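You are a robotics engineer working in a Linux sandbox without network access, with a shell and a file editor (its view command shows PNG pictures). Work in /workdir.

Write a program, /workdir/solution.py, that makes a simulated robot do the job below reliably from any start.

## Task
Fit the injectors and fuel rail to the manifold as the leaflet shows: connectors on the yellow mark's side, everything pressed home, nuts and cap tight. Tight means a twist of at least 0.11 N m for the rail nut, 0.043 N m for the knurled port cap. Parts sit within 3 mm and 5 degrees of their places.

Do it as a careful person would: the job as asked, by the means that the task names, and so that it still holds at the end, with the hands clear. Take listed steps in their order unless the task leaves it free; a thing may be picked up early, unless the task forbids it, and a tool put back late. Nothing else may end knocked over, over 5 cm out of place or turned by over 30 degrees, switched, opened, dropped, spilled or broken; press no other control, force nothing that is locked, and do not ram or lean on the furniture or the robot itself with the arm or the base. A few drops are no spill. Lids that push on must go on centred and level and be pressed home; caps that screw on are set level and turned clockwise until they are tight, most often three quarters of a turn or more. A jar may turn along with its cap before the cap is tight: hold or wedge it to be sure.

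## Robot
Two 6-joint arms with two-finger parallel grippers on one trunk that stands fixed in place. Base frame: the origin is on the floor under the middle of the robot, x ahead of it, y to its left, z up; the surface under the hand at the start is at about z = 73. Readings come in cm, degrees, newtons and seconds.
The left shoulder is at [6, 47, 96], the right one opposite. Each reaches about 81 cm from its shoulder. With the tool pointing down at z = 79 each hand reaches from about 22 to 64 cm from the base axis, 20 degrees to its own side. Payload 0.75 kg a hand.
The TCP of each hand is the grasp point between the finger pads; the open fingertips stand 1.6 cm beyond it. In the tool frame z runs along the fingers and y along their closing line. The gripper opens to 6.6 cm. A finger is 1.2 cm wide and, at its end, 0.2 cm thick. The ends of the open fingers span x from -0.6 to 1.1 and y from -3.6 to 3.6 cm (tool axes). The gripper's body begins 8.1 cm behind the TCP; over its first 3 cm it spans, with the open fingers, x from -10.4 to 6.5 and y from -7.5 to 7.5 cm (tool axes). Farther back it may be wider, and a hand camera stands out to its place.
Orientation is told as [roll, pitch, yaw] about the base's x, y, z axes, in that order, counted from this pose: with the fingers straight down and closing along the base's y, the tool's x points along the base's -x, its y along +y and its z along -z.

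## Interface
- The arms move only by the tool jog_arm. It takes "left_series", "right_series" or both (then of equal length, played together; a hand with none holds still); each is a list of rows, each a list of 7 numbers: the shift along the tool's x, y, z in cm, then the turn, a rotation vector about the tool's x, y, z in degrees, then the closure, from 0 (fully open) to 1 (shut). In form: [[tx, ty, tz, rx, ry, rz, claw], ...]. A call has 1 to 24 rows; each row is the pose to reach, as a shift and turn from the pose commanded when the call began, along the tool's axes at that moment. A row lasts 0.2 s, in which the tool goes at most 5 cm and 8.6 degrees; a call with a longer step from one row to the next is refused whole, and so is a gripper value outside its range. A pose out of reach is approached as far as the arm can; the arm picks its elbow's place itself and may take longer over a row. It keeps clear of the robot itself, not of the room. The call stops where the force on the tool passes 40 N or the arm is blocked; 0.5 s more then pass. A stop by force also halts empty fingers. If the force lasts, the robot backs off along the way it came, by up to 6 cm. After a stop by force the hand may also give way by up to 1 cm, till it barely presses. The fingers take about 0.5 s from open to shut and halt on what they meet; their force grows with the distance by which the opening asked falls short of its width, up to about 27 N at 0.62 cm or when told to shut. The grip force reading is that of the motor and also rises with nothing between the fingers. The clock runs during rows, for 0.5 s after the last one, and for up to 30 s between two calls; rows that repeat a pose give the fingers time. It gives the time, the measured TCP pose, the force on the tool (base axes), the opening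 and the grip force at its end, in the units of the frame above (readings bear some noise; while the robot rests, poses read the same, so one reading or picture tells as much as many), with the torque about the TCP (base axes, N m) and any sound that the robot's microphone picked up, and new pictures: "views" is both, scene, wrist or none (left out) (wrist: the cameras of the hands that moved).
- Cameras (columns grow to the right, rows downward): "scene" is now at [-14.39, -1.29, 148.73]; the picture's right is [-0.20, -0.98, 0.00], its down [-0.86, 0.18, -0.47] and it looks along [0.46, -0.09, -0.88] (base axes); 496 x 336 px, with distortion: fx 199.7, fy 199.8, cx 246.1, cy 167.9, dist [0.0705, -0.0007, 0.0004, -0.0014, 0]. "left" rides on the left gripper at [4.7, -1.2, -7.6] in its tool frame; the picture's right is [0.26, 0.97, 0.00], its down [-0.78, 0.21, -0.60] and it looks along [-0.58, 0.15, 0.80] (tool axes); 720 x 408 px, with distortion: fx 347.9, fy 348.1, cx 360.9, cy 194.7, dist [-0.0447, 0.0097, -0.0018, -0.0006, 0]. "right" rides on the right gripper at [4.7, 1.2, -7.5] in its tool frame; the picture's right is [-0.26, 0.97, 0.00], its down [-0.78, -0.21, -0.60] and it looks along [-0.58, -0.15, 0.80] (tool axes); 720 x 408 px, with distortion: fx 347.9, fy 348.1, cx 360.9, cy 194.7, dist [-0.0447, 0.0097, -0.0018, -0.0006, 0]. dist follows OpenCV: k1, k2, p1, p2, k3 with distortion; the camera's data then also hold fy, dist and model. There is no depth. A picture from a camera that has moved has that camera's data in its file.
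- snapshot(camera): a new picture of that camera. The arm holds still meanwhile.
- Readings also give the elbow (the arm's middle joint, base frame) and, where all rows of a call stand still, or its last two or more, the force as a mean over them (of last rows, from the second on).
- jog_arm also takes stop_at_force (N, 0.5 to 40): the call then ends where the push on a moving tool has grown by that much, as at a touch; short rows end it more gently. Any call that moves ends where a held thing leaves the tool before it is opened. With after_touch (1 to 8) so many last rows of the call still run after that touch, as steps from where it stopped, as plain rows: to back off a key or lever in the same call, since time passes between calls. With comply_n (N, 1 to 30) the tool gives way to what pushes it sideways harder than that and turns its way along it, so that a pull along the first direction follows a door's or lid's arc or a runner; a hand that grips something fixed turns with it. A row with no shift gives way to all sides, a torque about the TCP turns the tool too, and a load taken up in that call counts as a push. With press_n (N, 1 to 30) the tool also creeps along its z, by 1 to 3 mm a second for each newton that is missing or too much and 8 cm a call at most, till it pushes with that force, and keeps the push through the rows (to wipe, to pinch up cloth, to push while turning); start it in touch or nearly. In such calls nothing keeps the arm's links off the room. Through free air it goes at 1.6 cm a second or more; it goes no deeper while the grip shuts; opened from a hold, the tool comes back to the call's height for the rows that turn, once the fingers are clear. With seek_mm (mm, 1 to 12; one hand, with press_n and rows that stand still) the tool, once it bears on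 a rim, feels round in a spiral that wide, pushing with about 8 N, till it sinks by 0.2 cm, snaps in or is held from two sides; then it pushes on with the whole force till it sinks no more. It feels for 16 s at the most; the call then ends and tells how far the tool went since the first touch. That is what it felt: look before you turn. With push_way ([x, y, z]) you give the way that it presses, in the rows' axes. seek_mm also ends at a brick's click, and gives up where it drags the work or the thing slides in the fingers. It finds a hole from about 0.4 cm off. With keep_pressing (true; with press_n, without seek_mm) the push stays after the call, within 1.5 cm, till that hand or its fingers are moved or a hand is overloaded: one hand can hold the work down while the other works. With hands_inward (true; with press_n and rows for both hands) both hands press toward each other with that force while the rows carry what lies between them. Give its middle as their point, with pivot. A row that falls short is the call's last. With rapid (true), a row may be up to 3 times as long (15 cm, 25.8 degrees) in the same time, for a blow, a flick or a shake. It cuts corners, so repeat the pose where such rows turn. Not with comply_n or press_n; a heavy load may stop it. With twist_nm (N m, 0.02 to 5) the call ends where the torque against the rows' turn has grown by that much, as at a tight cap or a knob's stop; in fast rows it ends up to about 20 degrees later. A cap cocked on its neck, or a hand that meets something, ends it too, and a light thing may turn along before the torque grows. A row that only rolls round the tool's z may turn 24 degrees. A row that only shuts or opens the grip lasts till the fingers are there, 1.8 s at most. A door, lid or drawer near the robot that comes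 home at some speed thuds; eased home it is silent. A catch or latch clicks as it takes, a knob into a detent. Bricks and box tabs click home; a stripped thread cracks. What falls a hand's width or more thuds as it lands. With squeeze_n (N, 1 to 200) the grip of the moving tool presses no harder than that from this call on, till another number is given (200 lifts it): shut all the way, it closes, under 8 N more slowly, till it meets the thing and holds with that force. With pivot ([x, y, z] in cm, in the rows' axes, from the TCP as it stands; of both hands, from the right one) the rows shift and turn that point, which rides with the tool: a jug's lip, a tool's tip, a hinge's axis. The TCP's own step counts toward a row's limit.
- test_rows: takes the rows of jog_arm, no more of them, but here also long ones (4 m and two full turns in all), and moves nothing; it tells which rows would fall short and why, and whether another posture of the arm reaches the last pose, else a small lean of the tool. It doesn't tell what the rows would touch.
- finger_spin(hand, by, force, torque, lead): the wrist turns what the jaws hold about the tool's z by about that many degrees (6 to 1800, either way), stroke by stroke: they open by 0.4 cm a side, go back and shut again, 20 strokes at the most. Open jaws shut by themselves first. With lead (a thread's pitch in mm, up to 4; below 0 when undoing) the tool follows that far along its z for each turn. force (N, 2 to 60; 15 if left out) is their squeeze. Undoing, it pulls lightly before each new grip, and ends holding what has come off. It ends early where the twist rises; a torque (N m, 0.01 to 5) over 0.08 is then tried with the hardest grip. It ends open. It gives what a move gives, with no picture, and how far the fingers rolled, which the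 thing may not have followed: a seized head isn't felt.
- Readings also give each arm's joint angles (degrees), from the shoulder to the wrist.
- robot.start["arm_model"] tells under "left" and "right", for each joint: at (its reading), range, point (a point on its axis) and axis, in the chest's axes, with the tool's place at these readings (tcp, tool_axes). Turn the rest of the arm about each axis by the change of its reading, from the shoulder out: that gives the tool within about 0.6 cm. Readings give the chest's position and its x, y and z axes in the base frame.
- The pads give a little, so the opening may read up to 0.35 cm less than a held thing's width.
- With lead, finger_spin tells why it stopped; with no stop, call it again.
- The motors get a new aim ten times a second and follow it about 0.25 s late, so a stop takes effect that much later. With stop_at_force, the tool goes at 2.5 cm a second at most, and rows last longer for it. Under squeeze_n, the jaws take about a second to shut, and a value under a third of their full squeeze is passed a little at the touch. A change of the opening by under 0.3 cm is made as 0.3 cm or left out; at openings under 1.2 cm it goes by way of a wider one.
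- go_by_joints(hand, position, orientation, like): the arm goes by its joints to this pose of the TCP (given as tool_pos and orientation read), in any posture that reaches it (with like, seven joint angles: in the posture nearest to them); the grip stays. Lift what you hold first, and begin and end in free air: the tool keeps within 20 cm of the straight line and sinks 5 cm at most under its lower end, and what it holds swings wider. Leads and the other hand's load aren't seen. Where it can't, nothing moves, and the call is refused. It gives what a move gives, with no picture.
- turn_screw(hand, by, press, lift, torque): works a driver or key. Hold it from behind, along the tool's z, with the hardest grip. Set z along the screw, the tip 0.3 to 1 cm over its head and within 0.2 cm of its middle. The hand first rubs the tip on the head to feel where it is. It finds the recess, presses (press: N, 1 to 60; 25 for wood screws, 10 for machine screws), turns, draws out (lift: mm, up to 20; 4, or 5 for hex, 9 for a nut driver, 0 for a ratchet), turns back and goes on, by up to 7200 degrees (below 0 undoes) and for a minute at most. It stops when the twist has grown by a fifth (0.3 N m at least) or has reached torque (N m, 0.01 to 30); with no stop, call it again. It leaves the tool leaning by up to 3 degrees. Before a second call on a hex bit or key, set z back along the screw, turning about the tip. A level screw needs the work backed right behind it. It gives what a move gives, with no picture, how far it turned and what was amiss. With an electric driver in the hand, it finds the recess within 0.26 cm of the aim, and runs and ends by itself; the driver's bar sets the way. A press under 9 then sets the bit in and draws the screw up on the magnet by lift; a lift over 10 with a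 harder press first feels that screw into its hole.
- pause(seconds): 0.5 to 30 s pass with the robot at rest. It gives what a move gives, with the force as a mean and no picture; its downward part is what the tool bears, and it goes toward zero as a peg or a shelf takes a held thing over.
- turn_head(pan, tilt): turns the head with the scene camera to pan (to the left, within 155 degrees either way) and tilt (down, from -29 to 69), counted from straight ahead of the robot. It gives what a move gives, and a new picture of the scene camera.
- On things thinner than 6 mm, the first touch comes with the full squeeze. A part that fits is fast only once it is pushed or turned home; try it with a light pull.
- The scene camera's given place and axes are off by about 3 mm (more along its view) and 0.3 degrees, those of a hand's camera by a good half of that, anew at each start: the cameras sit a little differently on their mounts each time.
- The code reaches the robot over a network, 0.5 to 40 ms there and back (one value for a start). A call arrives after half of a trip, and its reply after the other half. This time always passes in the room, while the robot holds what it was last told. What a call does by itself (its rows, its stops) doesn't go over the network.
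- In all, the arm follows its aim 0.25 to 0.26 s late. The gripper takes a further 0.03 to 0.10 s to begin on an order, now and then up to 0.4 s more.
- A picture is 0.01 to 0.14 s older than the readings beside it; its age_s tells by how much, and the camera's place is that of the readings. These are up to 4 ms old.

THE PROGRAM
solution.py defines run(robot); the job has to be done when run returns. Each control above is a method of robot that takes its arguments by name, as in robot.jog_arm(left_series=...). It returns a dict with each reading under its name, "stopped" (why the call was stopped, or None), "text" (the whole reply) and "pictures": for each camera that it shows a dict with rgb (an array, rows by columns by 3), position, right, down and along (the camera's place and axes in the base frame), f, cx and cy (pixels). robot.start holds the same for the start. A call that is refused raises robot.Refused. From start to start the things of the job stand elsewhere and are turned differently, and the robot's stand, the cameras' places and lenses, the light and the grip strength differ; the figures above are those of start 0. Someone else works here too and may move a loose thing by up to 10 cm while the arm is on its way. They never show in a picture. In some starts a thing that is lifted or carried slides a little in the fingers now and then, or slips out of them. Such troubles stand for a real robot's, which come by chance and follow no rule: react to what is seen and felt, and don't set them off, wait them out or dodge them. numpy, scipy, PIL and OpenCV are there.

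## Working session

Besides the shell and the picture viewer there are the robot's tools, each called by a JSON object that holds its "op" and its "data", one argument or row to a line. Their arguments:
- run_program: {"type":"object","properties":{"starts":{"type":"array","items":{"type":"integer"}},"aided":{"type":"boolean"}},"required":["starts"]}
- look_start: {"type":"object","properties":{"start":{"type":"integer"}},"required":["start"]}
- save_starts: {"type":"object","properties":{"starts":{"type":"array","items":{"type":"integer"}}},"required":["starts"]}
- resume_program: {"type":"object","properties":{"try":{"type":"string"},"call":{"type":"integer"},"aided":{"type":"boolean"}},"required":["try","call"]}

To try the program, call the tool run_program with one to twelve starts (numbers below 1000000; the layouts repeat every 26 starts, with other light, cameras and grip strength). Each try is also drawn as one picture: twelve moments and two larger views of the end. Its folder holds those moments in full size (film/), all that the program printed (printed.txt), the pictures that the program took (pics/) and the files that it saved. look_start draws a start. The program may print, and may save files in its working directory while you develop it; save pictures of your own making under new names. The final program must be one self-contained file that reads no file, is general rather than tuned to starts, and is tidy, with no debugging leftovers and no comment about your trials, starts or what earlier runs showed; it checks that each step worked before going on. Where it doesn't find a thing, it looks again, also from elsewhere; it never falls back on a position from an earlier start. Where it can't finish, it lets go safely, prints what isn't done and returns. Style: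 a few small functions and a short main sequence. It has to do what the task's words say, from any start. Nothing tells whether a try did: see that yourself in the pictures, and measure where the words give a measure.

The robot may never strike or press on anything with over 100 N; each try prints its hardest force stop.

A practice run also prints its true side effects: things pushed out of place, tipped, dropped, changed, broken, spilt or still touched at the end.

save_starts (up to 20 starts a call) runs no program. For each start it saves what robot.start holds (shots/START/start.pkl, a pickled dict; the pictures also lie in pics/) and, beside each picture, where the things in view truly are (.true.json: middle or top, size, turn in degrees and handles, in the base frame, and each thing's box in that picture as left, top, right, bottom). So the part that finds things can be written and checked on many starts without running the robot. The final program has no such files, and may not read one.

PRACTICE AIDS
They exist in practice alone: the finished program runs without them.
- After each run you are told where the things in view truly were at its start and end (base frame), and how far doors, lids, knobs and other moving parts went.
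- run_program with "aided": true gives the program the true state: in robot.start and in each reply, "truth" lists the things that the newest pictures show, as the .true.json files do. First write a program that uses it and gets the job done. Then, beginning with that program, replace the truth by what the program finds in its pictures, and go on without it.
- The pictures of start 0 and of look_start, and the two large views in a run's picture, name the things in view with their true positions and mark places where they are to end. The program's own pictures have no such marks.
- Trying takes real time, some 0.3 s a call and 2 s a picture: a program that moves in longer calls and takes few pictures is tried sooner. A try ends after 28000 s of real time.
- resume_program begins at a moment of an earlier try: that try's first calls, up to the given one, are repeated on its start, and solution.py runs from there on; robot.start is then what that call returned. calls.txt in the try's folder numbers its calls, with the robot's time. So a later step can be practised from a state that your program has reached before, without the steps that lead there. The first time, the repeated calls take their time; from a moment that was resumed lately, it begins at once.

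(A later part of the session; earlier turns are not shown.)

```bash
cd /workdir; cat src/a_geometry.py src/b_shapes.py
```

```text
"""Fit seals, injectors, spacers, rail, nuts, regulator and cap to the manifold.

Lengths are in cm and angles in degrees. A pose is a 4 x 4 matrix, and most helpers take
whole stacks of them. Every part is found by fitting a model of it to the pictures.
"""
from dataclasses import dataclass
from functools import cached_property, lru_cache
from itertools import islice, product

import cv2
import numpy as np
from scipy.optimize import least_squares
from scipy.spatial.transform import Rotation

TABLE = 73.0
UP = np.array([0.0, 0.0, 1.0])
EYE = np.eye(4)
RANDOM = np.random.default_rng(0)


class Trouble(Exception):
    """A step did not work out."""


# ---------------------------------------------------------------- poses

def unit(v):
    return v / np.linalg.norm(v, axis=-1, keepdims=True)


def at(*place):
    """A shift, given as x, y, z or as one array of points."""
    p = np.asarray(place[0], float) if len(place) == 1 else np.stack(np.broadcast_arrays(*place), -1)
    T = np.tile(EYE, p.shape[:-1] + (1, 1))
    T[..., :3, 3] = p
    return T


def turn(vector):
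    """A turn, given as a rotation vector."""
    vector = np.asarray(vector, float)
    T = at(np.zeros(vector.shape))
    R = Rotation.from_rotvec(vector.reshape(-1, 3), degrees=True).as_matrix()
    T[..., :3, :3] = R.reshape(vector.shape + (3,))
    return T


def rx(angle):
    return turn(np.multiply.outer(angle, (1, 0, 0)))


def ry(angle):
    return turn(np.multiply.outer(angle, (0, 1, 0)))


def rz(angle):
    return turn(np.multiply.outer(angle, (0, 0, 1)))


def inv(T):
    return np.linalg.inv(T)


def carry(T, points):
    return np.asarray(points, float) @ np.swapaxes(T[..., :3, :3], -1, -2) + \
        (T[..., None, :3, 3] if np.ndim(points) > 1 else T[..., :3, 3])


def twist(x, pivot=(0, 0, 0)):
    """A turn by x[:3] about the pivot, then a shift by x[3:]."""
    return at(pivot + x[..., 3:]) @ turn(x[..., :3]) @ at(np.negative(pivot))


def rotation_of(T):
    return Rotation.from_matrix(T[..., :3, :3]).as_rotvec(degrees=True)


def yaw_of(T):
    return np.degrees(np.arctan2(T[..., 1, 0], T[..., 0, 0]))


def tilt_of(T):
    return np.degrees(np.arccos(np.clip(T[..., 2, 2], -1, 1)))


def apart(a, b):
    return np.linalg.norm(np.subtract(a, b), axis=-1)


def grid(*axes):
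    """All combinations of the given values, one column for each."""
    return np.array(list(product(*axes)), float).T


DOWN = ry(180)


# ---------------------------------------------------------------- models of the things

class Shape:
    """Coloured cylinders and boxes, with the edges that they show in a picture."""

    def __init__(self, step):
        self.step, self.solids, self.lines, self.flanks = step, [], [], []

    def spread(self, length, least=2):
        n = max(least, round(length / self.step))
        return (np.arange(n) + 0.5) / n

    def line(self, a, b):
        t = self.spread(apart(a, b))
        self.lines.append((a + np.outer(t, b - a), np.tile(unit(b - a), (len(t), 1))))

    def circle(self, T, radius):
        around = T @ rz(360 * self.spread(6.3 * radius, 12))
        self.lines.append((carry(around, (radius, 0, 0)), around[:, :3, 1]))

    def cylinder(self, colour, radius, z0, z1, T=EYE, rims=(0, 1), flanks=True):
        self.solids.append((colour, T @ at(0, 0, (z0 + z1) / 2), np.array([radius, radius, (z1 - z0) / 2]), True))
        for end in rims:
            self.circle(T @ at(0, 0, (z0, z1)[end]), radius)
        if flanks:
            along = T @ at(0, 0, z0 + (z1 - z0) * self.spread(z1 - z0))
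            self.flanks.append((along[:, :3, 3], T[:3, 2], radius))

    def box(self, colour, low, high, T=EYE, edges=True):
        self.solids.append((colour, T @ at(np.add(low, high) / 2), np.subtract(high, low) / 2, False))
        corners = carry(T, list(product(*zip(low, high))))
        for i, bit in product(range(8), (1, 2, 4)):
            if edges and not i & bit:
                self.line(corners[i], corners[i + bit])

    def distance(self, points):
        """Distance of points from the surface, negative inside."""
        best = np.full(points.shape[:-1], np.inf)
        for _, T, half, is_round in self.solids:
            p = np.abs((points - T[:3, 3]) @ T[:3, :3])
            d = np.stack([np.hypot(p[..., 0], p[..., 1]), p[..., 2]], -1) - half[1:] if is_round else p - half
            best = np.minimum(best, np.linalg.norm(np.maximum(d, 0), axis=-1) + np.minimum(d.max(-1), 0))
        return best

    def hides(self, points, eye, grow=-0.03):
        """Which of the points the shape hides from the eye."""
        hidden = np.zeros(len(points), bool)
        for _, T, half, is_round in self.solids:
            half = half + grow
            p, d = (points - T[:3, 3]) @ T[:3, :3], (eye - points) @ T[:3, :3] + 1e-9
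            a, b = (-half - p) / d, (half - p) / d
            enter, leave = np.minimum(a, b).max(1), np.maximum(a, b).min(1)
            if is_round:
                A, B = (d[:, :2] ** 2).sum(1), (p * d)[:, :2].sum(1)
                root = np.sqrt(np.maximum(B * B - A * ((p[:, :2] ** 2).sum(1) - half[0] ** 2), 0))
                enter, leave = np.maximum(enter, (-B - root) / A), np.minimum(leave, (root - B) / A)
            hidden |= np.maximum(enter, 0) < np.minimum(leave, 1)
        return hidden

    def edges(self, eye):
        """Points on the edges seen from the eye, and the edges' directions."""
        lines = list(self.lines)
        for (middle, axis, radius), sign in product(self.flanks, (1, -1)):
            out = eye - middle[0] - axis * (axis @ (eye - middle[0]))
            k = min(radius / np.linalg.norm(out), 1)
            offset = radius * (k * unit(out) + sign * np.sqrt(1 - k * k) * np.cross(axis, unit(out)))
            lines.append((middle + offset, np.tile(axis, (len(middle), 1))))
        points, ways = map(np.concatenate, zip(*lines))
        seen = ~self.hides(points, eye)
        return points[seen], ways[seen]

    @cached_property
    def skin(self):
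        """Points all over the surface, with their normals and colours."""
        points, normals, colours = [], [], []
        for colour, T, half, is_round in self.solids:
            faces = half.prod() / half
            n = int(8 * faces.sum() / self.step ** 2) + 8
            p, normal = RANDOM.uniform(-1, 1, (n, 3)), np.eye(3)[RANDOM.choice(3, n, p=faces / faces.sum())]
            normal *= np.sign(p)
            p = np.where(normal != 0, normal, p)
            if is_round:
                p[:, :2] = unit(p[:, :2]) * np.abs(p[:, :2]).max(1, keepdims=True)
                normal[:, :2] = p[:, :2] * (normal[:, 2:] == 0)
            points.append(carry(T, p * half))
            normals.append(normal @ T[:3, :3].T)
            colours.append(np.full(n, list(COLOURS).index(colour)))
        points, normals, colours = map(np.concatenate, (points, normals, colours))
        keep = RANDOM.permutation(np.flatnonzero(self.distance(points + 0.02 * normals) > 0))
        return points[keep], normals[keep], colours[keep]

    @cached_property
    def hulls(self):
        """The corners of each solid."""
        rim = np.concatenate([carry(rz(np.arange(0, 360, 30)), (1, 0, z)) for z in (-1, 1)])
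        cube = grid(*[(-1, 1)] * 3).T
        return [carry(T, half * (rim if is_round else cube)) for _, T, half, is_round in self.solids]

    @cached_property
    def corners(self):
        return np.concatenate(self.hulls)

    @cached_property
    def bounds(self):
        return self.corners.min(0), self.corners.max(0)

    @cached_property
    def middle(self):
        return np.mean(self.bounds, 0)


PORTS = at(0, np.array([-12, -4, 4, 12]), 0)
STUDS = at(4.2, np.array([-8, 8]), 0)
PORT_TOP, POST_TOP, STUD_TOP = 4.33, 8.97, 13.25
RAIL_TOP, RAIL_END = 3.3, 14.3


def manifold_shape():
    s = Shape(0.4)
    s.box("grey", (-3.4, -16.33, 0), (11.38, 16.33, 0.75))
    s.box("light", (-2.04, -15.55, 0.75), (2.19, 15.55, 2.45))
    s.box("yellow", (-2.06, -2.42, 1.6), (-1.08, 2.42, 2.47))
    s.cylinder("light", 2.2, -13.4, 13.4, at(9.21, 0, 2.67) @ rx(90))
    for port in PORTS:
        s.cylinder("light", 1.47, 2.45, PORT_TOP, port)
        s.circle(port @ at(0, 0, PORT_TOP), 1.02)
        s.cylinder("light", 1.7, 2.19, 9.21, port @ at(0, 0, 2.33) @ ry(90), rims=())
    for stud in STUDS:
        s.cylinder("light", 1.2, 0.75, POST_TOP, stud, rims=(1,))
        s.cylinder("grey", 0.38, POST_TOP, STUD_TOP, stud)
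    for x, y in product((-2.42, 10.75), (-15.54, 15.54)):
        s.cylinder("light", 0.49, 0.75, 0.98, at(x, y, 0), rims=(1,), flanks=False)
    return s


def rail_shape():
    s = Shape(0.3)
    s.box("red", (-1.1, -15.8, 1.4), (1.1, 15.8, RAIL_TOP - 0.3))
    s.box("red", (-0.83, -15.55, 1.1), (0.83, 15.55, RAIL_TOP))
    for port in PORTS:
        s.cylinder("red", 1.05, 0, 1.2, port, rims=(0,))
    for stud in STUDS:
        s.box("red", (-3.37, -1.2, RAIL_TOP - 0.35), (1.2, 1.2, RAIL_TOP), stud)
        s.circle(stud @ at(0, 0, RAIL_TOP), 0.43)
    s.cylinder("red", 1.08, RAIL_TOP, 4.5, at(0, -RAIL_END, 0))
    s.circle(at(0, -RAIL_END, 4.5), 0.8)
    s.cylinder("brass", 0.7, RAIL_TOP, 3.7, at(0, RAIL_END, 0))
    s.cylinder("brass", 0.38, 3.7, 4.7, at(0, RAIL_END, 0))
    s.cylinder("grey", 0.33, 15.8, 17.55, at(0, 0, 2.3) @ rx(-90))
    return s


def injector_shape():
    s = Shape(0.15)
    s.cylinder("grey", 0.43, 0, 1.75, rims=(0,))
    s.cylinder("grey", 0.83, 1.75, 3.1, rims=(0,))
    s.cylinder("glossy", 0.84, 3.1, 5.25)
    s.cylinder("glossy", 0.52, 5.25, 7.0, rims=(1,))
    s.cylinder("blue", 0.66, 6.24, 6.52)
    s.box("green", (-2.8, -0.72, -0.56), (-0.42, 0.72, 0.56), at(0, 0, 3.92) @ ry(20))
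    return s


def regulator_shape():
    s = Shape(0.2)
    s.cylinder("grey", 0.52, 0, 1.3, rims=(0,))
    s.cylinder("dark", 0.66, 0.3, 0.56)
    s.cylinder("brass", 1.81, 1.3, 3.55)
    s.cylinder("brass", 2.07, 2.27, 2.53)
    s.cylinder("brass", 1.3, 3.55, 4.05, rims=(1,), flanks=False)
    s.cylinder("brass", 0.24, 4.05, 5.15)
    return s


def ring_shape(colour, radius, height, hole=None):
    s = Shape(0.12)
    s.cylinder(colour, radius, 0, height)
    for z in (0, height) if hole else ():
        s.circle(at(0, 0, z), hole)
    return s


def nut_shape():
    s = ring_shape("brass", 0.88, 0.18)
    s.cylinder("brass", 0.73, 0.18, 0.97, rims=(1,))
    s.cylinder("grey", 0.6, 0.8, 1.0, rims=(), flanks=False)
    s.circle(at(0, 0, 1.0), 0.42)
    return s


def cap_shape():
    s = ring_shape("dark", 0.77, 1.42)
    s.cylinder("glossy", 0.72, 1.42, 1.45, rims=(), flanks=False)
    s.circle(EYE, 0.4)
    return s


def board_shape():
    s = Shape(0.4)
    s.box("wood", (-2.6, -12.25, 0), (2.6, 12.25, 2.35))
    return s


def leaflet_shape(height=28.2):
    """The front of a tent card; its origin is under the middle of the front edge."""
    s = Shape(1.0)
    s.box("white", (0, -21, 0), (0.2, 21, height), ry(20))
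    return s


def with_table(s, front, side, back):
    """The shape with a strip of the table before it and at either side."""
    s.box("table", (front - 3, -side, 0), (front, side, 0.01), edges=False)
    for y in (-side - 5, side):
        s.box("table", (front, y, 0), (back, y + 5, 0.01), edges=False)
    return s
```

```bash
cd /workdir; cat src/e_arm.py
```

```text
# ---------------------------------------------------------------- an arm with its hand and camera

LIMITS = np.array([(-120, 120), (-95, 66), (24, 170), (-135, 135), (10, 122), (-172, 172)])
PLAY = np.array([0.1, 0.7, 0.38, 0.13, 0.17, 0.1])      # how far each joint trails its aim
UPPER_ARM, FOREARM, HAND = at(5.955, 0, 30), at(0, 0, 30), at(0, 0, 19.98)
WIDE = 6.6


def finger_hulls(opening):
    """Convex pieces of the two fingers, as the hand's camera sees them."""
    blade = [(0.87, 0.04, 1.78), (-0.12, 0, 1.66), (-2.54, 0.67, -5), (2.07, 2.95, -4.5), (-2.54, 3.5, -5),
             (2.4, 0.6, -4.5)]
    hump = [(x, y, z) for x, z in ((3.2, -4.9), (3.5, -5.7), (3, -6.7), (0, -7), (0, -5)) for y in (0.6, 3)]
    return [np.add(piece, (0, opening / 2, 0)) * (1, side, 1) for piece in (blade, hump) for side in (1, -1)]


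def finger_shape(opening):
    s = Shape(0.15)
    for a, b, c, d in (blade[:4] for blade in finger_hulls(opening)[:2]):
        for start, end in ((a, b), (b, b + 0.7 * (c - b)), (a, a + 0.6 * (d - a))):
            s.line(start, end)
    return s


@lru_cache
def hand_balls(opening):
    """Balls that fill the hand, with a margin that grows away from the fingertips: their middles and radii."""
    balls = []
    for back in (0.1, 0.4, 0.7, 1.1, 1.6, 2.2, 3, 4, 5.2, 6.6, 8):
        r = min(0.08 + 0.18 * back, 1.5)
        low, high = -0.12 - 0.36 * back + 0.8 * r, 0.87 + 0.24 * back + (back > 6) * 0.8 - 0.8 * r
        for x, side in product(np.linspace(low, high, 3), (1, -1)):
            balls.append((x, side * (opening / 2 + r + 0.08 * back), TIP_Z - back, r + 0.06 * back))
    balls += [(x, y, z, 2.8) for x, y, z in product(np.linspace(-8.7, 4.8, 5), np.linspace(-5.8, 5.8, 4), (-9.8, -13))]
    balls += [(0, 0, z, 5.5) for z in (-17, -22)]
    return np.array(balls)[:, :3], np.array(balls)[:, 3]


class Arm:
    def __init__(self, robot, side, things):
        self.robot, self.side, self.things = robot, side, things
        self.sign = 1 if side == "left" else -1
        self.shoulder = np.array([6, 47 * self.sign, 96.0])
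        self.errors = np.zeros(18)      # of the joints' zeros, the shoulder's place and the tool's
        self.sightings = []
        self.opening, self.held, self.grip = WIDE, None, EYE
        self.read(robot.start)
        self.aim = self.q.copy()
        self.mount = inv(self.read_pose) @ View(robot.start["pictures"][side]).pose

    # ------------------------------------------------ kinematics

    def forward(self, q, errors=np.zeros(18)):
        a = np.moveaxis(q + errors[:6], -1, 0)
        return (at(self.shoulder) @ twist(errors[6:12]) @ rz(a[0]) @ ry(a[1]) @ UPPER_ARM @ ry(a[2]) @ FOREARM
                @ rz(a[3]) @ ry(a[4]) @ rz(a[5]) @ HAND @ twist(errors[12:]))

    def backward(self, T, errors=np.zeros(18)):
        """Joint angles for a pose; where it is out of reach, the elbow comes out straight."""
        T = inv(at(self.shoulder) @ twist(errors[6:12])) @ T @ inv(HAND @ twist(errors[12:]))
        x, y, z = np.moveaxis(T[..., :3, 3], -1, 0)
        upper, crook, fore = np.hypot(5.955, 30), np.arctan2(5.955, 30), FOREARM[2, 3]
        bend = np.arccos(np.clip((x * x + y * y + z * z - upper ** 2 - fore ** 2) / (2 * upper * fore), -1, 1))
        rise = np.arctan2(np.hypot(x, y), z) - np.arctan2(fore * np.sin(bend), upper + fore * np.cos(bend))
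        q = [np.degrees(a) for a in (np.arctan2(y, x), rise - crook, bend + crook)]
        M = ry(-q[1] - q[2]) @ rz(-q[0]) @ T
        q += [np.degrees(np.arctan2(M[..., 1, 2], M[..., 0, 2])), tilt_of(M),
              np.degrees(np.arctan2(M[..., 2, 1], -M[..., 2, 0]))]
        return np.stack(q, -1) - errors[:6]

    def joints(self, T):
        return self.backward(T, self.errors)

    def margin(self, T):
        """Degrees left to the nearest joint limit; negative if the pose cannot be taken."""
        q = self.joints(T)
        return np.minimum(q - LIMITS[:, 0], LIMITS[:, 1] - q).min(-1)

    @property
    def pose(self):
        return self.forward(self.q, self.errors)

    def room(self, poses, opening=None, skip=(), cap=3.0):
        """The gap that the hand, with what it holds, has at each pose."""
        points, radii = hand_balls(round(self.opening if opening is None else opening, 1))
        if self.held and self.held not in skip:
            load = carry(inv(self.grip), self.held.shape.skin[0][:80])
            points, radii = np.r_[points, load], np.r_[radii, np.zeros(len(load))]
        things = [t for t in self.things if t is not self.held and t not in skip]
        return clearance(things, carry(poses, points), radii, cap)

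    # ------------------------------------------------ moves

    def read(self, reply):
        self.reply = reply
        roll, pitch, yaw = reply[self.side + "_orientation"]
        self.read_pose = at(reply[self.side + "_tool_pos"]) @ rz(yaw) @ ry(pitch) @ rx(roll) @ DOWN
        self.q = self.backward(self.read_pose)
        self.width = reply[self.side + "_grip_width"]

    def send(self, aims, claw=None, **options):
        """One call that takes the joints' aims through these values."""
        claw = (1.0 if self.held else 1 - self.opening / WIDE) if claw is None else claw
        steps = inv(self.forward(self.aim)) @ self.forward(aims)
        rows = np.c_[steps[:, :3, 3], rotation_of(steps), np.full(len(aims), claw)]
        before = self.q
        self.read(self.robot.jog_arm(**{self.side + "_series": rows.tolist()}, **options))
        note(None, self.side, aims[-1], self.q, before)
        moved = np.sign(self.q - before) * (np.abs(self.q - before) > 0.15)
        self.aim = aims[-1] + 0.3 * np.abs(moved) * (self.q + moved * PLAY - aims[-1])
        if self.reply["stopped"] or "press_n" in options:
            self.aim = self.q.copy()

    def follow(self, path, pace=3.5, **options):
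        """Take the joints along a dense path, with each aim a little ahead to make up for friction."""
        poses = self.forward(np.r_[[self.q], path])
        steps = inv(poses[:-1]) @ poses[1:]
        effort = np.cumsum(np.maximum(np.linalg.norm(steps[:, :3, 3], axis=1) / pace,
                                      np.linalg.norm(rotation_of(steps), axis=1) / min(6.5, 4 * pace)))
        marks = np.linspace(0, effort[-1], int(effort[-1]) + 2)
        path = np.array([np.interp(marks, np.r_[0, effort], joint) for joint in np.r_[[self.q], path].T]).T
        aims = path[1:] + PLAY * np.clip(np.diff(path, axis=0) / 0.06, -1, 1)
        for part in np.array_split(aims, (len(aims) + 23) // 24):
            self.send(part, **options)
            if self.reply["stopped"]:
                return

    def slide(self, T, pace=1.5, **options):
        """Move the tool in a straight line."""
        start, share = self.pose, np.linspace(0, 1, 21)[1:, None]
        way = np.r_[rotation_of(T @ inv(start)), T[:3, 3] - start[:3, 3]]
        path = twist(share * way, start[:3, 3]) @ start
        if self.margin(path).min() < min(self.margin(start), 0) - 6:
            raise Trouble(f"the {self.side} arm cannot reach that far")
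        self.follow(self.joints(path), pace, **options)

    def settle(self, T, within=0.06):
        """Correct until the readings show the fingertips at their place."""
        trail = [apart(self.pose[:3, 3], T[:3, 3])]
        for _ in range(8):
            if apart(self.pose[:3, 3], T[:3, 3]) < within:
                break
            self.slide(T)
            trail.append(apart(self.pose[:3, 3], T[:3, 3]))
        note("settle", np.array(trail))

    def travel(self, T, opening=None):
        """Go to a pose by the joints, lifting the arm over whatever is in the way."""
        wider = max(self.opening, opening or 0)
        goal, lift = self.joints(T), np.array([0, -7, 0, 0, 0, 0])
        need = min(2.5, *self.room(np.array([self.pose, T]), wider)) - 0.2
        routes = []
        for up, down in sorted(product(range(6), repeat=2), key=sum):
            stops = [self.q, self.q + up * lift, goal + down * lift, goal]
            path = np.concatenate([np.linspace(a, b, int(np.abs(b - a).max() / 2) + 2)[1:]
                                   for a, b in zip(stops, stops[1:])])
            routes.append((self.room(self.forward(path, self.errors), wider).min(), path))
            if routes[-1][0] > need:
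                break
        self.opening = opening or self.opening
        self.follow(max(routes, key=lambda route: route[0])[1], 2.5 if self.held else 3.5)
        if self.reply["stopped"]:
            raise Trouble(f"the {self.side} arm was stopped: {self.reply['stopped']}")

    def fingers(self, opening, squeeze=200):
        """Open to this width, or with 0 shut with this force."""
        self.opening = opening
        self.send(np.tile(self.aim, (4, 1)), 1 - opening / WIDE, squeeze_n=squeeze)
        self.opening = opening or self.width

    def effort(self, poses, opening, skip=()):
        """How awkward it is to work at each tool pose; infinite if it cannot be done."""
        cost = np.full(poses.shape[:-2], np.inf)
        good = poses[..., 2, 2] < -0.5
        T = poses[good]
        margin = np.min([self.margin(T), self.margin(at(0, 0, 3) @ T), self.margin(T @ at(0, 0, -5))], 0)
        room = np.full(len(T), -1.0)
        if (margin > 0).any():
            room[margin > 0] = self.room(T[margin > 0], opening, skip, 0.4)
        cost[good] = np.where(room > -0.15, np.maximum(1 - margin / 20, 0) ** 2 + 8 * (0.4 - room) ** 2, np.inf)
        return cost

    def park(self):
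        self.travel(at(27, 55 * self.sign, 103) @ DOWN, WIDE)

    # ------------------------------------------------ looking

    def snap(self):
        view = View(self.robot.snapshot(camera=self.side)["pictures"][self.side])
        view.pose = self.pose @ self.mount
        view.free = view.without(finger_hulls(self.width), self.pose)
        view.q = self.q
        return view

    def viewpoints(self, point, distance, least_room=2.5):
        """Tool poses from which the camera has the point in clear sight, just past the fingertips."""
        lean, aside, roll = grid((-20, 0, 18, 35, 50), (-20, 0, 20), range(-180, 180, 45))
        toward = point - self.shoulder
        poses = rz(np.degrees(np.arctan2(toward[1], toward[0]))) @ ry(-lean) @ rx(aside) @ DOWN @ rz(roll)
        eye = self.mount[:3, 3]
        poses = at(point) @ poses @ at(-eye - distance * unit((PAD_X, 0, 3.0) - eye))
        eyes = carry(poses, eye)
        poses = poses[(self.margin(poses) > 3) & (unit(eyes - point)[:, 2] > 0.55)]
        if len(poses):
            poses = poses[self.room(poses, WIDE, cap=least_room + 1) > least_room]
        return poses

    def fit_mount(self, views):
        """Find how the camera truly sits on the hand, from where it shows the open fingers."""
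        for view in views:
            view.pose, view.free = self.mount, np.ones_like(view.free)
        fingers, _ = fit_edges(views, finger_shape(WIDE), EYE, (0.17, 0.17), self.mount[:3, 3],
                               reaches=(24, 16, 10, 6, 4, 3))
        self.mount = inv(fingers) @ self.mount

    def sight(self, view, manifold):
        """Learn the arm's errors from where a picture shows the manifold."""
        T, tool, known = manifold.pose, self.forward(view.q, self.errors)[:3, 3], len(self.sightings)
        view.pose = self.forward(view.q, self.errors) @ self.mount
        if known < 4:
            turns = np.r_[[(0, 0, 0)], grid(*[np.linspace(-8, 8, 21)] * 3).T] / (1 if known < 2 else 2)
            poses = at(tool) @ turn(turns) @ at(-tool) @ T
            T = poses[edge_scores(view, manifold.shape, poses).argmax()]
        T, match = fit_edges([view], manifold.shape, T, (2, 0.7), tool, reaches=(12, 8, 5, 3, 3))
        points = view.outline(manifold.shape, T)[0]
        if match < 0.5 or len(points) < 200:
            return match
        points = points[RANDOM.permutation(len(points))[:20]]
        self.sightings.append((view.q, carry(manifold.pose @ inv(T), points), unit(carry(inv(view.pose), points))))
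        q, points, rays = map(np.array, zip(*self.sightings))
        doubt = np.repeat((1, 4, 0.5, 1.5, 0.1, 0.15), 3)

        def misfit(errors):
            seen = unit(carry(inv(self.forward(q, errors) @ self.mount), points))
            return np.r_[(seen - rays).ravel() / 0.005, errors / doubt]

        self.errors = least_squares(misfit, self.errors, loss="soft_l1").x
        return match
```

```bash
cd /workdir; cat src/c_vision.py src/d_kinds.py
```

```text
# ---------------------------------------------------------------- pictures

# Each colour as ranges of log(red / green), log(blue / green) and log brightness against the table.
COLOURS = {
    "table": ((-0.9, -0.1), (0.1, 0.6), (-0.95, 0.4)),
    "light": ((-0.1, 0.15), (-0.2, 0.08), (-0.25, 2)),
    "white": ((-0.1, 0.15), (-0.2, 0.08), (-0.1, 2)),
    "grey": ((-0.11, 0.2), (-0.2, 0.1), (-1.2, 2)),
    "dark": ((-0.6, 0.25), (-0.2, 0.5), (-4, -0.6)),
    "glossy": ((-0.11, 0.2), (-0.2, 0.12), (-4, 0.5)),
    "red": ((0.45, 3), (-0.15, 0.4), (-4, 1)),
    "orange": ((0.45, 2), (-1.2, -0.12), (-2.5, 1)),
    "brass": ((-0.1, 0.4), (-2, -0.2), (-2, 2)),
    "wood": ((0.05, 0.35), (-0.6, -0.15), (-1, 1)),
    "yellow": ((-0.05, 0.35), (-3, -0.35), (-0.6, 2)),
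    "green": ((-2, -0.2), (-0.8, -0.05), (-2.5, 1)),
    "blue": ((-3, -0.4), (0.4, 2), (-1.6, 0.2)),
}
TABLE_TINT = np.array([0.82, 1.0, 1.21])


class View:
    """A picture with its camera's pose, and a mask of what the robot's own fingers leave free."""

    def __init__(self, picture):
        self.rgb = picture["rgb"]
        self.focus, self.centre = np.array([picture["f"], picture["fy"]]), np.array([picture["cx"], picture["cy"]])
        self.dist = np.array(picture["dist"], float)
        self.pose = at(picture["position"])
        axes = np.transpose([picture["right"], picture["down"], picture["along"]])
        self.pose[:3, :3] = Rotation.from_matrix(axes).as_matrix()
        self.free = np.ones(self.rgb.shape[:2], np.uint8)

    @property
    def eye(self):
        return self.pose[:3, 3]

    @property
    @lru_cache(6)
    def smooth(self):
        return cv2.GaussianBlur(np.float32(255 * np.linspace(0, 1, 256) ** 0.8)[self.rgb], (0, 0), 0.8)

    @cached_property
    def colours(self):
        """For each pixel, one bit for each colour that it has."""
        rgb = cv2.GaussianBlur(self.rgb.astype(np.float32), (0, 0), 0.7) + 4
        r, g, b = rgb.transpose(2, 0, 1)
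        table = (b > 1.25 * r) & (g > 1.05 * r) & (b > 1.05 * g) & (b > 70) & (self.free > 0)
        tint = np.median(rgb[table], 0) if table.sum() > 3000 else 140 * TABLE_TINT
        r, g, b = np.log(rgb * np.float32(TABLE_TINT / tint)).transpose(2, 0, 1)
        hues = np.dstack([r - g, b - g, g])
        return sum(np.uint16(cv2.inRange(hues, *zip(*ranges)) & 1) << k for k, ranges in enumerate(COLOURS.values()))

    def shows(self, colour):
        return np.uint8(self.colours >> list(COLOURS).index(colour) & 1)

    def project(self, points):
        p = (points - self.eye) @ self.pose[:3, :3]
        x, y = np.moveaxis(np.clip(p[..., :2] / np.maximum(p[..., 2:], 0.2), -2, 2), -1, 0)
        k1, k2, p1, p2, _ = self.dist
        r = x * x + y * y
        k = 1 + k1 * r + k2 * r * r + 2 * (p1 * y + p2 * x)
        return np.stack([x * k + p2 * r, y * k + p1 * r], -1) * self.focus + self.centre

    def on_level(self, pixels, z):
        """Where the rays through the pixels reach this height."""
        flat = cv2.undistortPoints(((pixels - self.centre) / self.focus).reshape(-1, 1, 2), np.eye(3), self.dist)
        rays = np.c_[flat[:, 0], np.ones(len(flat))] @ self.pose[:3, :3].T
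        return self.eye + rays * (z - self.eye[2]) / np.minimum(rays[:, 2:], -1e-3)

    def cells(self, pixels):
        """Row and column of each pixel, and whether it is free to see."""
        size = np.array(self.free.shape[::-1])
        u, v = np.moveaxis(np.clip(pixels + 0.5, 0, size - 1).astype(int), -1, 0)
        return v, u, (self.free[v, u] > 0) & ((pixels > 2) & (pixels < size - 3)).all(-1)

    def sees(self, points):
        return self.cells(self.project(points))[2]

    def without(self, hulls, T):
        """The mask of free pixels, less the outlines of these convex bodies at this pose."""
        free = self.free.copy()
        for corners in hulls:
            outline = cv2.convexHull(self.project(carry(T, corners)).round().astype(np.int32))
            cv2.fillPoly(free, [outline], 0)
            cv2.polylines(free, [outline], True, 0, 5)
        return free

    def outline(self, shape, T, blockers=()):
        """The shape's visible edge points, their pixels and the edges' normals in the picture."""
        points, ways = shape.edges(carry(inv(T), self.eye))
        points, ways = carry(T, points), ways @ T[:3, :3].T
        pixels = self.project(points)
        tangents = self.project(points + 0.01 * ways) - pixels
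        seen = self.cells(pixels)[2] & (np.linalg.norm(tangents, axis=1) * apart(points, self.eye) > 0.002 * self.focus[0])
        seen[seen] = ~hidden(points[seen], self.eye, blockers)
        return points[seen], pixels[seen], unit(tangents[seen])[:, ::-1] * (1, -1)

    def steps(self, pixels, normals, reach):
        """Offsets and strengths of the colour steps met along each normal."""
        offsets = np.arange(-reach - 1, reach + 1.1, 0.5)
        profile, image = 0, self.smooth
        for aside in (-1.2, 0, 1.2):
            start = pixels + aside * normals[:, ::-1] * (1, -1)
            line = (start[:, None] + normals[:, None] * offsets[:, None]).astype(np.float32)
            profile = profile + cv2.remap(image, line, None, cv2.INTER_LINEAR, borderMode=cv2.BORDER_REPLICATE)
        slope = np.linalg.norm(profile[:, 2:] - profile[:, :-2], axis=2) / 5.2
        before, here, after = slope[:, :-2], slope[:, 1:-1], slope[:, 2:]
        peak = (here >= before) & (here > after) & (here > 2)
        nudge = 0.25 * (before - after) / np.minimum(before - 2 * here + after, -1e-6)
        return offsets[2:-2] + np.where(peak, nudge, 0), np.where(peak, here / (here + 6), 0)

    def flow(self, points, pivot):
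        """How far the points move in the picture for each unit of a twist about the pivot."""
        moved = carry(twist(0.01 * np.eye(6), pivot), points)
        return np.moveaxis(self.project(moved) - self.project(points), 0, -1) * 100


def hidden(points, eye, things, grow=-0.03):
    result = np.zeros(len(points), bool)
    for thing in things:
        back = inv(thing.pose)
        result |= thing.shape.hides(carry(back, points), carry(back, eye), grow)
    return result


def fit_edges(views, shape, T, doubt, pivot=None, blockers=(), reaches=(8, 4, 3)):
    """Move the shape's edges onto those in the pictures; gives the pose and the share that matches.

    doubt tells how far the pose may be off, in degrees and cm: one figure each, or three.
    """
    pivot = carry(T, shape.middle) if pivot is None else pivot
    prior, x = np.diag(np.repeat(doubt, 6 // len(doubt)) ** -2.0), np.zeros(6)
    for reach in reaches:
        found = []
        for view in views:
            points, pixels, normals = view.outline(shape, twist(x, pivot) @ T, blockers)
            if len(points) > 5:
                flow = np.einsum("ni,nij->nj", normals, view.flow(points, pivot + x[3:]))
                found.append((*view.steps(pixels, normals, reach), flow))
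        if not found:
            return T, 0.0
        offsets, strengths, flow = map(np.concatenate, zip(*found))
        dx = np.zeros(6)
        for blur in np.geomspace(reach / 2, max(reach / 5, 0.7), 6):
            weights = strengths * np.exp(-0.5 * ((offsets - (flow @ dx)[:, None]) / blur) ** 2)
            total = weights.sum(1)
            match = total / (total + 0.15)
            pull = flow.T * match / (4 * blur ** 2)
            dx = np.linalg.solve(pull @ flow + prior, pull @ ((weights * offsets).sum(1) / (total + 1e-9)) - prior @ x)
        x += dx
    return twist(x, pivot) @ T, match.mean()


def edge_scores(view, shape, poses, blur=2.5):
    """How well the shape's edges match the picture at each of many poses near the first."""
    gx, gy = cv2.Sobel(view.smooth, -1, 1, 0) / 8, cv2.Sobel(view.smooth, -1, 0, 1) / 8
    maps = []
    for angle in np.arange(8) * np.pi / 8:
        c, s = np.float32([np.cos(angle), np.sin(angle)])
        m = np.maximum(np.linalg.norm(gx * c + gy * s, axis=2) - 1.5 * np.linalg.norm(gy * c - gx * s, axis=2), 0)
        m = cv2.GaussianBlur(m / (m + 4) * view.free, (0, 0), blur)
        maps.append(m - cv2.GaussianBlur(m, (0, 0), 4 * blur))
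    points, ways = shape.edges(carry(inv(poses[0]), view.eye))
    pick = RANDOM.permutation(len(points))[:400]
    points, ways = points[pick], ways[pick]
    dx, dy = (view.project(carry(poses[0], points + 0.01 * ways)) - view.project(carry(poses[0], points))).T
    bins = np.round(np.arctan2(dx, -dy) * 8 / np.pi).astype(int) % 8
    v, u, seen = view.cells(view.project(carry(poses, points)))
    return (np.array(maps)[bins, v, u] * seen).mean(1)


def colour_scores(views, shape, poses):
    """How well the shape's colours fill its outline, and end there, at each pose: from -1 to 1."""
    points, normals, colours = (a[:240] for a in shape.skin)
    total = count = 0
    for view in views:
        sight = carry(inv(poses), view.eye)[:, None] - points
        facing = (unit(sight) * normals).sum(-1)
        rim = (np.abs(facing) < 0.2) & (colours > 0)
        weights = np.where(rim, 0.6, np.maximum(facing, 0))
        halo = max(1.5 * shape.step, 2.5 * np.linalg.norm(sight[0, 0]) / view.focus[0])
        v, u, seen = view.cells(view.project(carry(poses, points + halo * rim[..., None] * normals)))
        bits = view.colours[v, u]
        match = (bits >> colours & 1) - ((bits & 1) == (colours > 0))
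        total += (weights * seen * match * np.where(rim, -1, 1)).sum(1)
        count += (weights * (0.5 + 0.5 * seen)).sum(1)
    return total / count


def search(views, shape, poses, doubt):
    """Start from many poses and breed the one whose colours match best, above the table."""
    for scale in (1, 0.7, 0.5, 0.3, 0.2, 0.1):
        sunk = np.maximum(TABLE - 0.1 - carry(poses, shape.corners)[..., 2].min(1), 0)
        scores = colour_scores(views, shape, poses) - 0.5 * sunk
        best = poses[np.argsort(-scores)[:15]]
        parents = np.repeat(best, 15, 0)
        x = RANDOM.normal(size=(len(parents), 6)) * np.repeat(doubt, 6 // len(doubt)) * scale
        poses = np.concatenate([best, twist(x, carry(parents, shape.middle)) @ parents])
    return best[0], scores.max()


# ---------------------------------------------------------------- the kinds of things, and where they are

PAD_X, TIP_Z = 0.37, 1.65       # middle of the fingertips' edge, in the tool frame


class Hold:
    """A place where a thing can be pinched across the z axis of a frame, and the tool poses that do so.

    The fingertips reach past the place by at most depth, and along the axis by at most below.
    """

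    def __init__(self, frame, width, below=9, depth=0.45, sides=(0,)):
        pitch, roll, side = grid(np.arange(0, 151, 7.5), (0, 180), sides)
        sin, cos = np.sin(np.radians(pitch)), np.cos(np.radians(pitch))
        deep = np.clip((below - 0.5 * sin) / np.maximum(cos, 0.1), 0.2, depth)
        self.grips = frame @ rz(side) @ ry(-pitch) @ DOWN @ rz(roll) @ at(-PAD_X, 0, deep - TIP_Z)
        self.width = width


@dataclass(eq=False)
class Kind:
    name: str
    shape: Shape
    colour: str                 # the colour by which it is spotted
    count: int = 1
    rests: tuple = (EYE,)       # the ways it can lie on the table
    holds: tuple = ()           # for fitting it
    spare_holds: tuple = ()     # only for moving it on the table
    squeeze: float = 200
    is_round: bool = True

    @cached_property
    def size(self):
        return apart(*self.shape.bounds)

    @cached_property
    def patch(self):
        """Middle and visible area of the part that has the telling colour."""
        points, _, colours = self.shape.skin
        points = points[colours == list(COLOURS).index(self.colour)]
        return points.mean(0), len(points) * self.shape.step ** 2 / 4

    @cached_property
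    def resting(self):
        """Its poses at rest on the table, about the origin."""
        rests = np.array(self.rests) @ at(-self.shape.middle * (0, 0, 1))
        return at(0, 0, TABLE - carry(rests, self.shape.corners)[..., 2].min(1)) @ rests


TWO_WAYS, THREE_WAYS = (EYE, rx(90)), (EYE, rx(90), rx(180))
MANIFOLD = Kind("manifold", manifold_shape(), "yellow")
LEAFLET = Kind("leaflet", leaflet_shape(), "white")
BOARD = Kind("board", board_shape(), "wood")
RAIL = Kind("rail", rail_shape(), "red", is_round=False,
            holds=[Hold(at(0, y, 2.2), 2.2, depth=0.9, sides=(90, -90)) for y in (0, -2.5, 2.5, -5, 5)])
REGULATOR = Kind("regulator", regulator_shape(), "brass", 1, (rx(90), rx(78), rx(107), EYE),
                 [Hold(at(0, 0, 3.2), 3.65, 0.62)], [Hold(at(0, 0, 2.4), 4.15, depth=0.9)])
INJECTOR = Kind("injector", injector_shape(), "green", 4, (rx(90), rx(-90), EYE),
                [Hold(at(0, 0, 6.3), 1.25, sides=range(0, 360, 15))],
                [Hold(at(0, 0, 2.45), 1.65, depth=0.35, sides=(75, 90, 105, -75, -90, -105)),
                 Hold(at(0, 0, 3.92) @ ry(110) @ at(0, 0, -2), 1.1, depth=0.35, sides=(90, -90))], is_round=False)
SEAL = Kind("seal", ring_shape("orange", 0.92, 1.05, 0.47), "orange", 4, TWO_WAYS,
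            [Hold(at(0, 0, 0.8), 1.85, 0.38)], squeeze=5)
SPACER = Kind("spacer", ring_shape("light", 0.9, 2.45, 0.41), "light", 2, TWO_WAYS, [Hold(at(0, 0, 1.7), 1.8)])
NUT = Kind("nut", nut_shape(), "brass", 2, THREE_WAYS, [Hold(at(0, 0, 0.68), 1.5, 0.42)])
CAP = Kind("cap", cap_shape(), "glossy", 1, THREE_WAYS, [Hold(at(0, 0, 1.0), 1.55, 0.6)])
LOOSE = (RAIL, REGULATOR, BOARD, INJECTOR, SEAL, SPACER, NUT, CAP)


@dataclass(eq=False)
class Thing:
    kind: Kind
    pose: np.ndarray
    fitted: bool = False

    @property
    def shape(self):
        return self.kind.shape

    @property
    def middle(self):
        return carry(self.pose, self.shape.middle)


def base_plate():
    s = Shape(10)
    s.box("dark", (-30, -70, TABLE), (18, 70, 83.5))
    return Thing(Kind("base", s, "dark"), EYE, True)


def clearance(things, points, radii, cap=3.0, floor=TABLE):
    """The least gap, up to cap, between the table or the things and each set of balls."""
    gaps = np.minimum(points[..., 2] - floor, cap + radii)
    low, high = points.reshape(-1, 3).min(0), points.reshape(-1, 3).max(0)
    for thing in things:
        corners = carry(thing.pose, thing.shape.corners)
        a, b = corners.min(0) - cap - radii.max(), corners.max(0) + cap + radii.max()
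        if (a < high).all() and (b > low).all():
            near = ((points > a) & (points < b)).all(-1)
            gaps[near] = np.minimum(gaps[near], thing.shape.distance(carry(inv(thing.pose), points[near])))
    return (gaps - radii).min(-1)


def share_of(colour, views, masks, points):
    """For each set of points, the share of their sightings that has this colour."""
    total = count = 0
    for view, mask in zip(views, masks):
        v, u, seen = view.cells(view.project(points))
        weights = seen * mask[v, u] / apart(points, view.eye) * 40
        total += (weights * cv2.dilate(view.shows(colour), np.ones((5, 5)))[v, u]).mean(-1)
        count += weights.mean(-1)
    return total / (count + 0.5)


def spots(kind, views, things):
    """Places where the pictures agree on a new patch of the kind's colour, the surest first."""
    telling = kind in (INJECTOR, SEAL, RAIL)
    known = [t for t in things if not telling or t.kind in (kind, LEAFLET)]
    masks = [np.all([view.free] + [view.without(t.shape.hulls, t.pose) for t in known], 0) for view in views]
    heights = TABLE + np.arange(0.5, 9 if telling else 4, 0.35)
    places = []
    for view, mask in zip(views, masks):
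        _, _, stats, middles = cv2.connectedComponentsWithStats(view.shows(kind.colour) * mask)
        rays = np.stack([view.on_level(middles, z) for z in heights], 1)
        size = stats[:, cv2.CC_STAT_AREA] * (apart(rays[:, 0], view.eye) / view.focus[0]) ** 2 / kind.patch[1]
        places.append(rays[(size > 0.12) & (size < 3) & (np.abs(rays[:, 0, :2] - (50, 0)) < (35, 70)).all(1)])
    places = np.concatenate(places)
    sure = share_of(kind.colour, views, masks, places[:, :, None]) - 0.01 * (heights - TABLE)
    places, sure = places[np.arange(len(places)), sure.argmax(1)], sure.max(1)
    ring = carry(rz(np.arange(0, 360, 30)), (min(kind.size, 6), 0, 0))
    sure *= np.minimum(2 * share_of("table", views, masks, places[:, None] * (1, 1, 0) + TABLE * UP + ring), 1)
    while len(places) and sure.max() > 0.25:
        near = apart(places, places[sure.argmax()]) < 0.4 * kind.size + 0.6
        yield np.average(places[near], 0, np.maximum(sure[near], 0) ** 4)
        places, sure = places[~near], sure[~near]


def best_views(views, place, size, things):
    """The few pictures that show most of what is at this place."""
    around = place + RANDOM.uniform((-1, -1, 0), (1, 1, 0.3), (40, 3)) * size / 3
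    worth = np.array([(v.sees(around) & ~hidden(around, v.eye, things)).mean() ** 3 / (apart(v.eye, place) + 15)
                      for v in views])
    return [views[k] for k in np.argsort(-worth)[:4] if worth[k] > 0.2 * worth.max()]


def locate(kind, views, place, things):
    """The pose and the score of a thing of this kind whose telling patch is seen near the place."""
    views, n, spread = best_views(views, place, kind.size, things), 1000, 0.06 * kind.size + 0.1
    if not views:
        return EYE, -1.0
    fits = []
    for leaning in (0, 1) if kind.size < 10 else (0,):
        poses = rz(RANDOM.uniform(0, 360, n)) @ kind.resting[RANDOM.integers(len(kind.rests), size=n)]
        aside = place - carry(poses, kind.patch[0]) + RANDOM.normal(size=(n, 3)) * spread
        poses = at(aside * (1, 1, leaning)) @ poses
        doubt = np.array((15, 15, 10, spread, spread, spread) if leaning else (0.4, 0.4, 8, spread, spread, 0.1))
        T, score = search(views, kind.shape, poses, doubt)
        T, match = fit_edges(views, kind.shape, T, doubt / 2, blockers=things, reaches=(5, 3))
        usual = apart(T[2, :3], kind.rests[0][2, :3]) < 0.3 or kind in (INJECTOR, REGULATOR)
        fits.append((T, score * match * (1 - 0.15 * leaning) * (1 if usual else 0.7)))
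    return max(fits, key=lambda fit: fit[1])


def find(kind, views, things):
    """Add the missing things of this kind, as far as the pictures show them."""
    missing = kind.count - sum(t.kind is kind for t in things)
    found = [locate(kind, views, place, things) for place in islice(spots(kind, views, things), 2 * missing + 2)]
    for T, score in sorted(found, key=lambda fit: -fit[1]):
        new = Thing(kind, T)
        if missing and score > 0.15 and all(apart(t.middle, new.middle) > 1.3 for t in things):
            things.append(new)
            missing -= 1
    return found


def find_upright(views, shape, xs, ys):
    """Search the table for a big thing that roughly faces the robot; gives its pose and score."""
    x, y, yaw = grid(xs, ys, np.arange(-24, 25, 12))
    poses = at(x, y, TABLE) @ rz(yaw)
    scores = np.concatenate([colour_scores(views, shape, part) for part in np.array_split(poses, 10)])
    return search(views, shape, poses[np.argsort(-scores)[:200]], np.array((0.01, 0.01, 5, 1.2, 1.2, 0.01)))


def find_manifold(views):
    """The manifold's pose, and how well its edges match there."""
    shape, doubt = with_table(manifold_shape(), -3.4, 16.4, 11), (0.01, 0.01, 3, 1, 1, 0.01)
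    poses = [find_upright(views, shape, np.arange(x, x + 9, 2), np.arange(-45, 46, 2.5))[0] for x in (28, 38, 48, 58)]
    return max((fit_edges(views, MANIFOLD.shape, T, doubt, reaches=(5, 3)) for T in poses), key=lambda fit: fit[1])


def find_leaflet(views, manifold):
    """The pose of the leaflet, which stands somewhere behind the manifold, and its score."""
    x, y, _ = manifold.pose[:3, 3]
    foot = with_table(leaflet_shape(2.5), 0, 21, 3)
    return find_upright(views, foot, x + np.arange(14, 36, 1.5), y + np.arange(-30, 31, 3))
```

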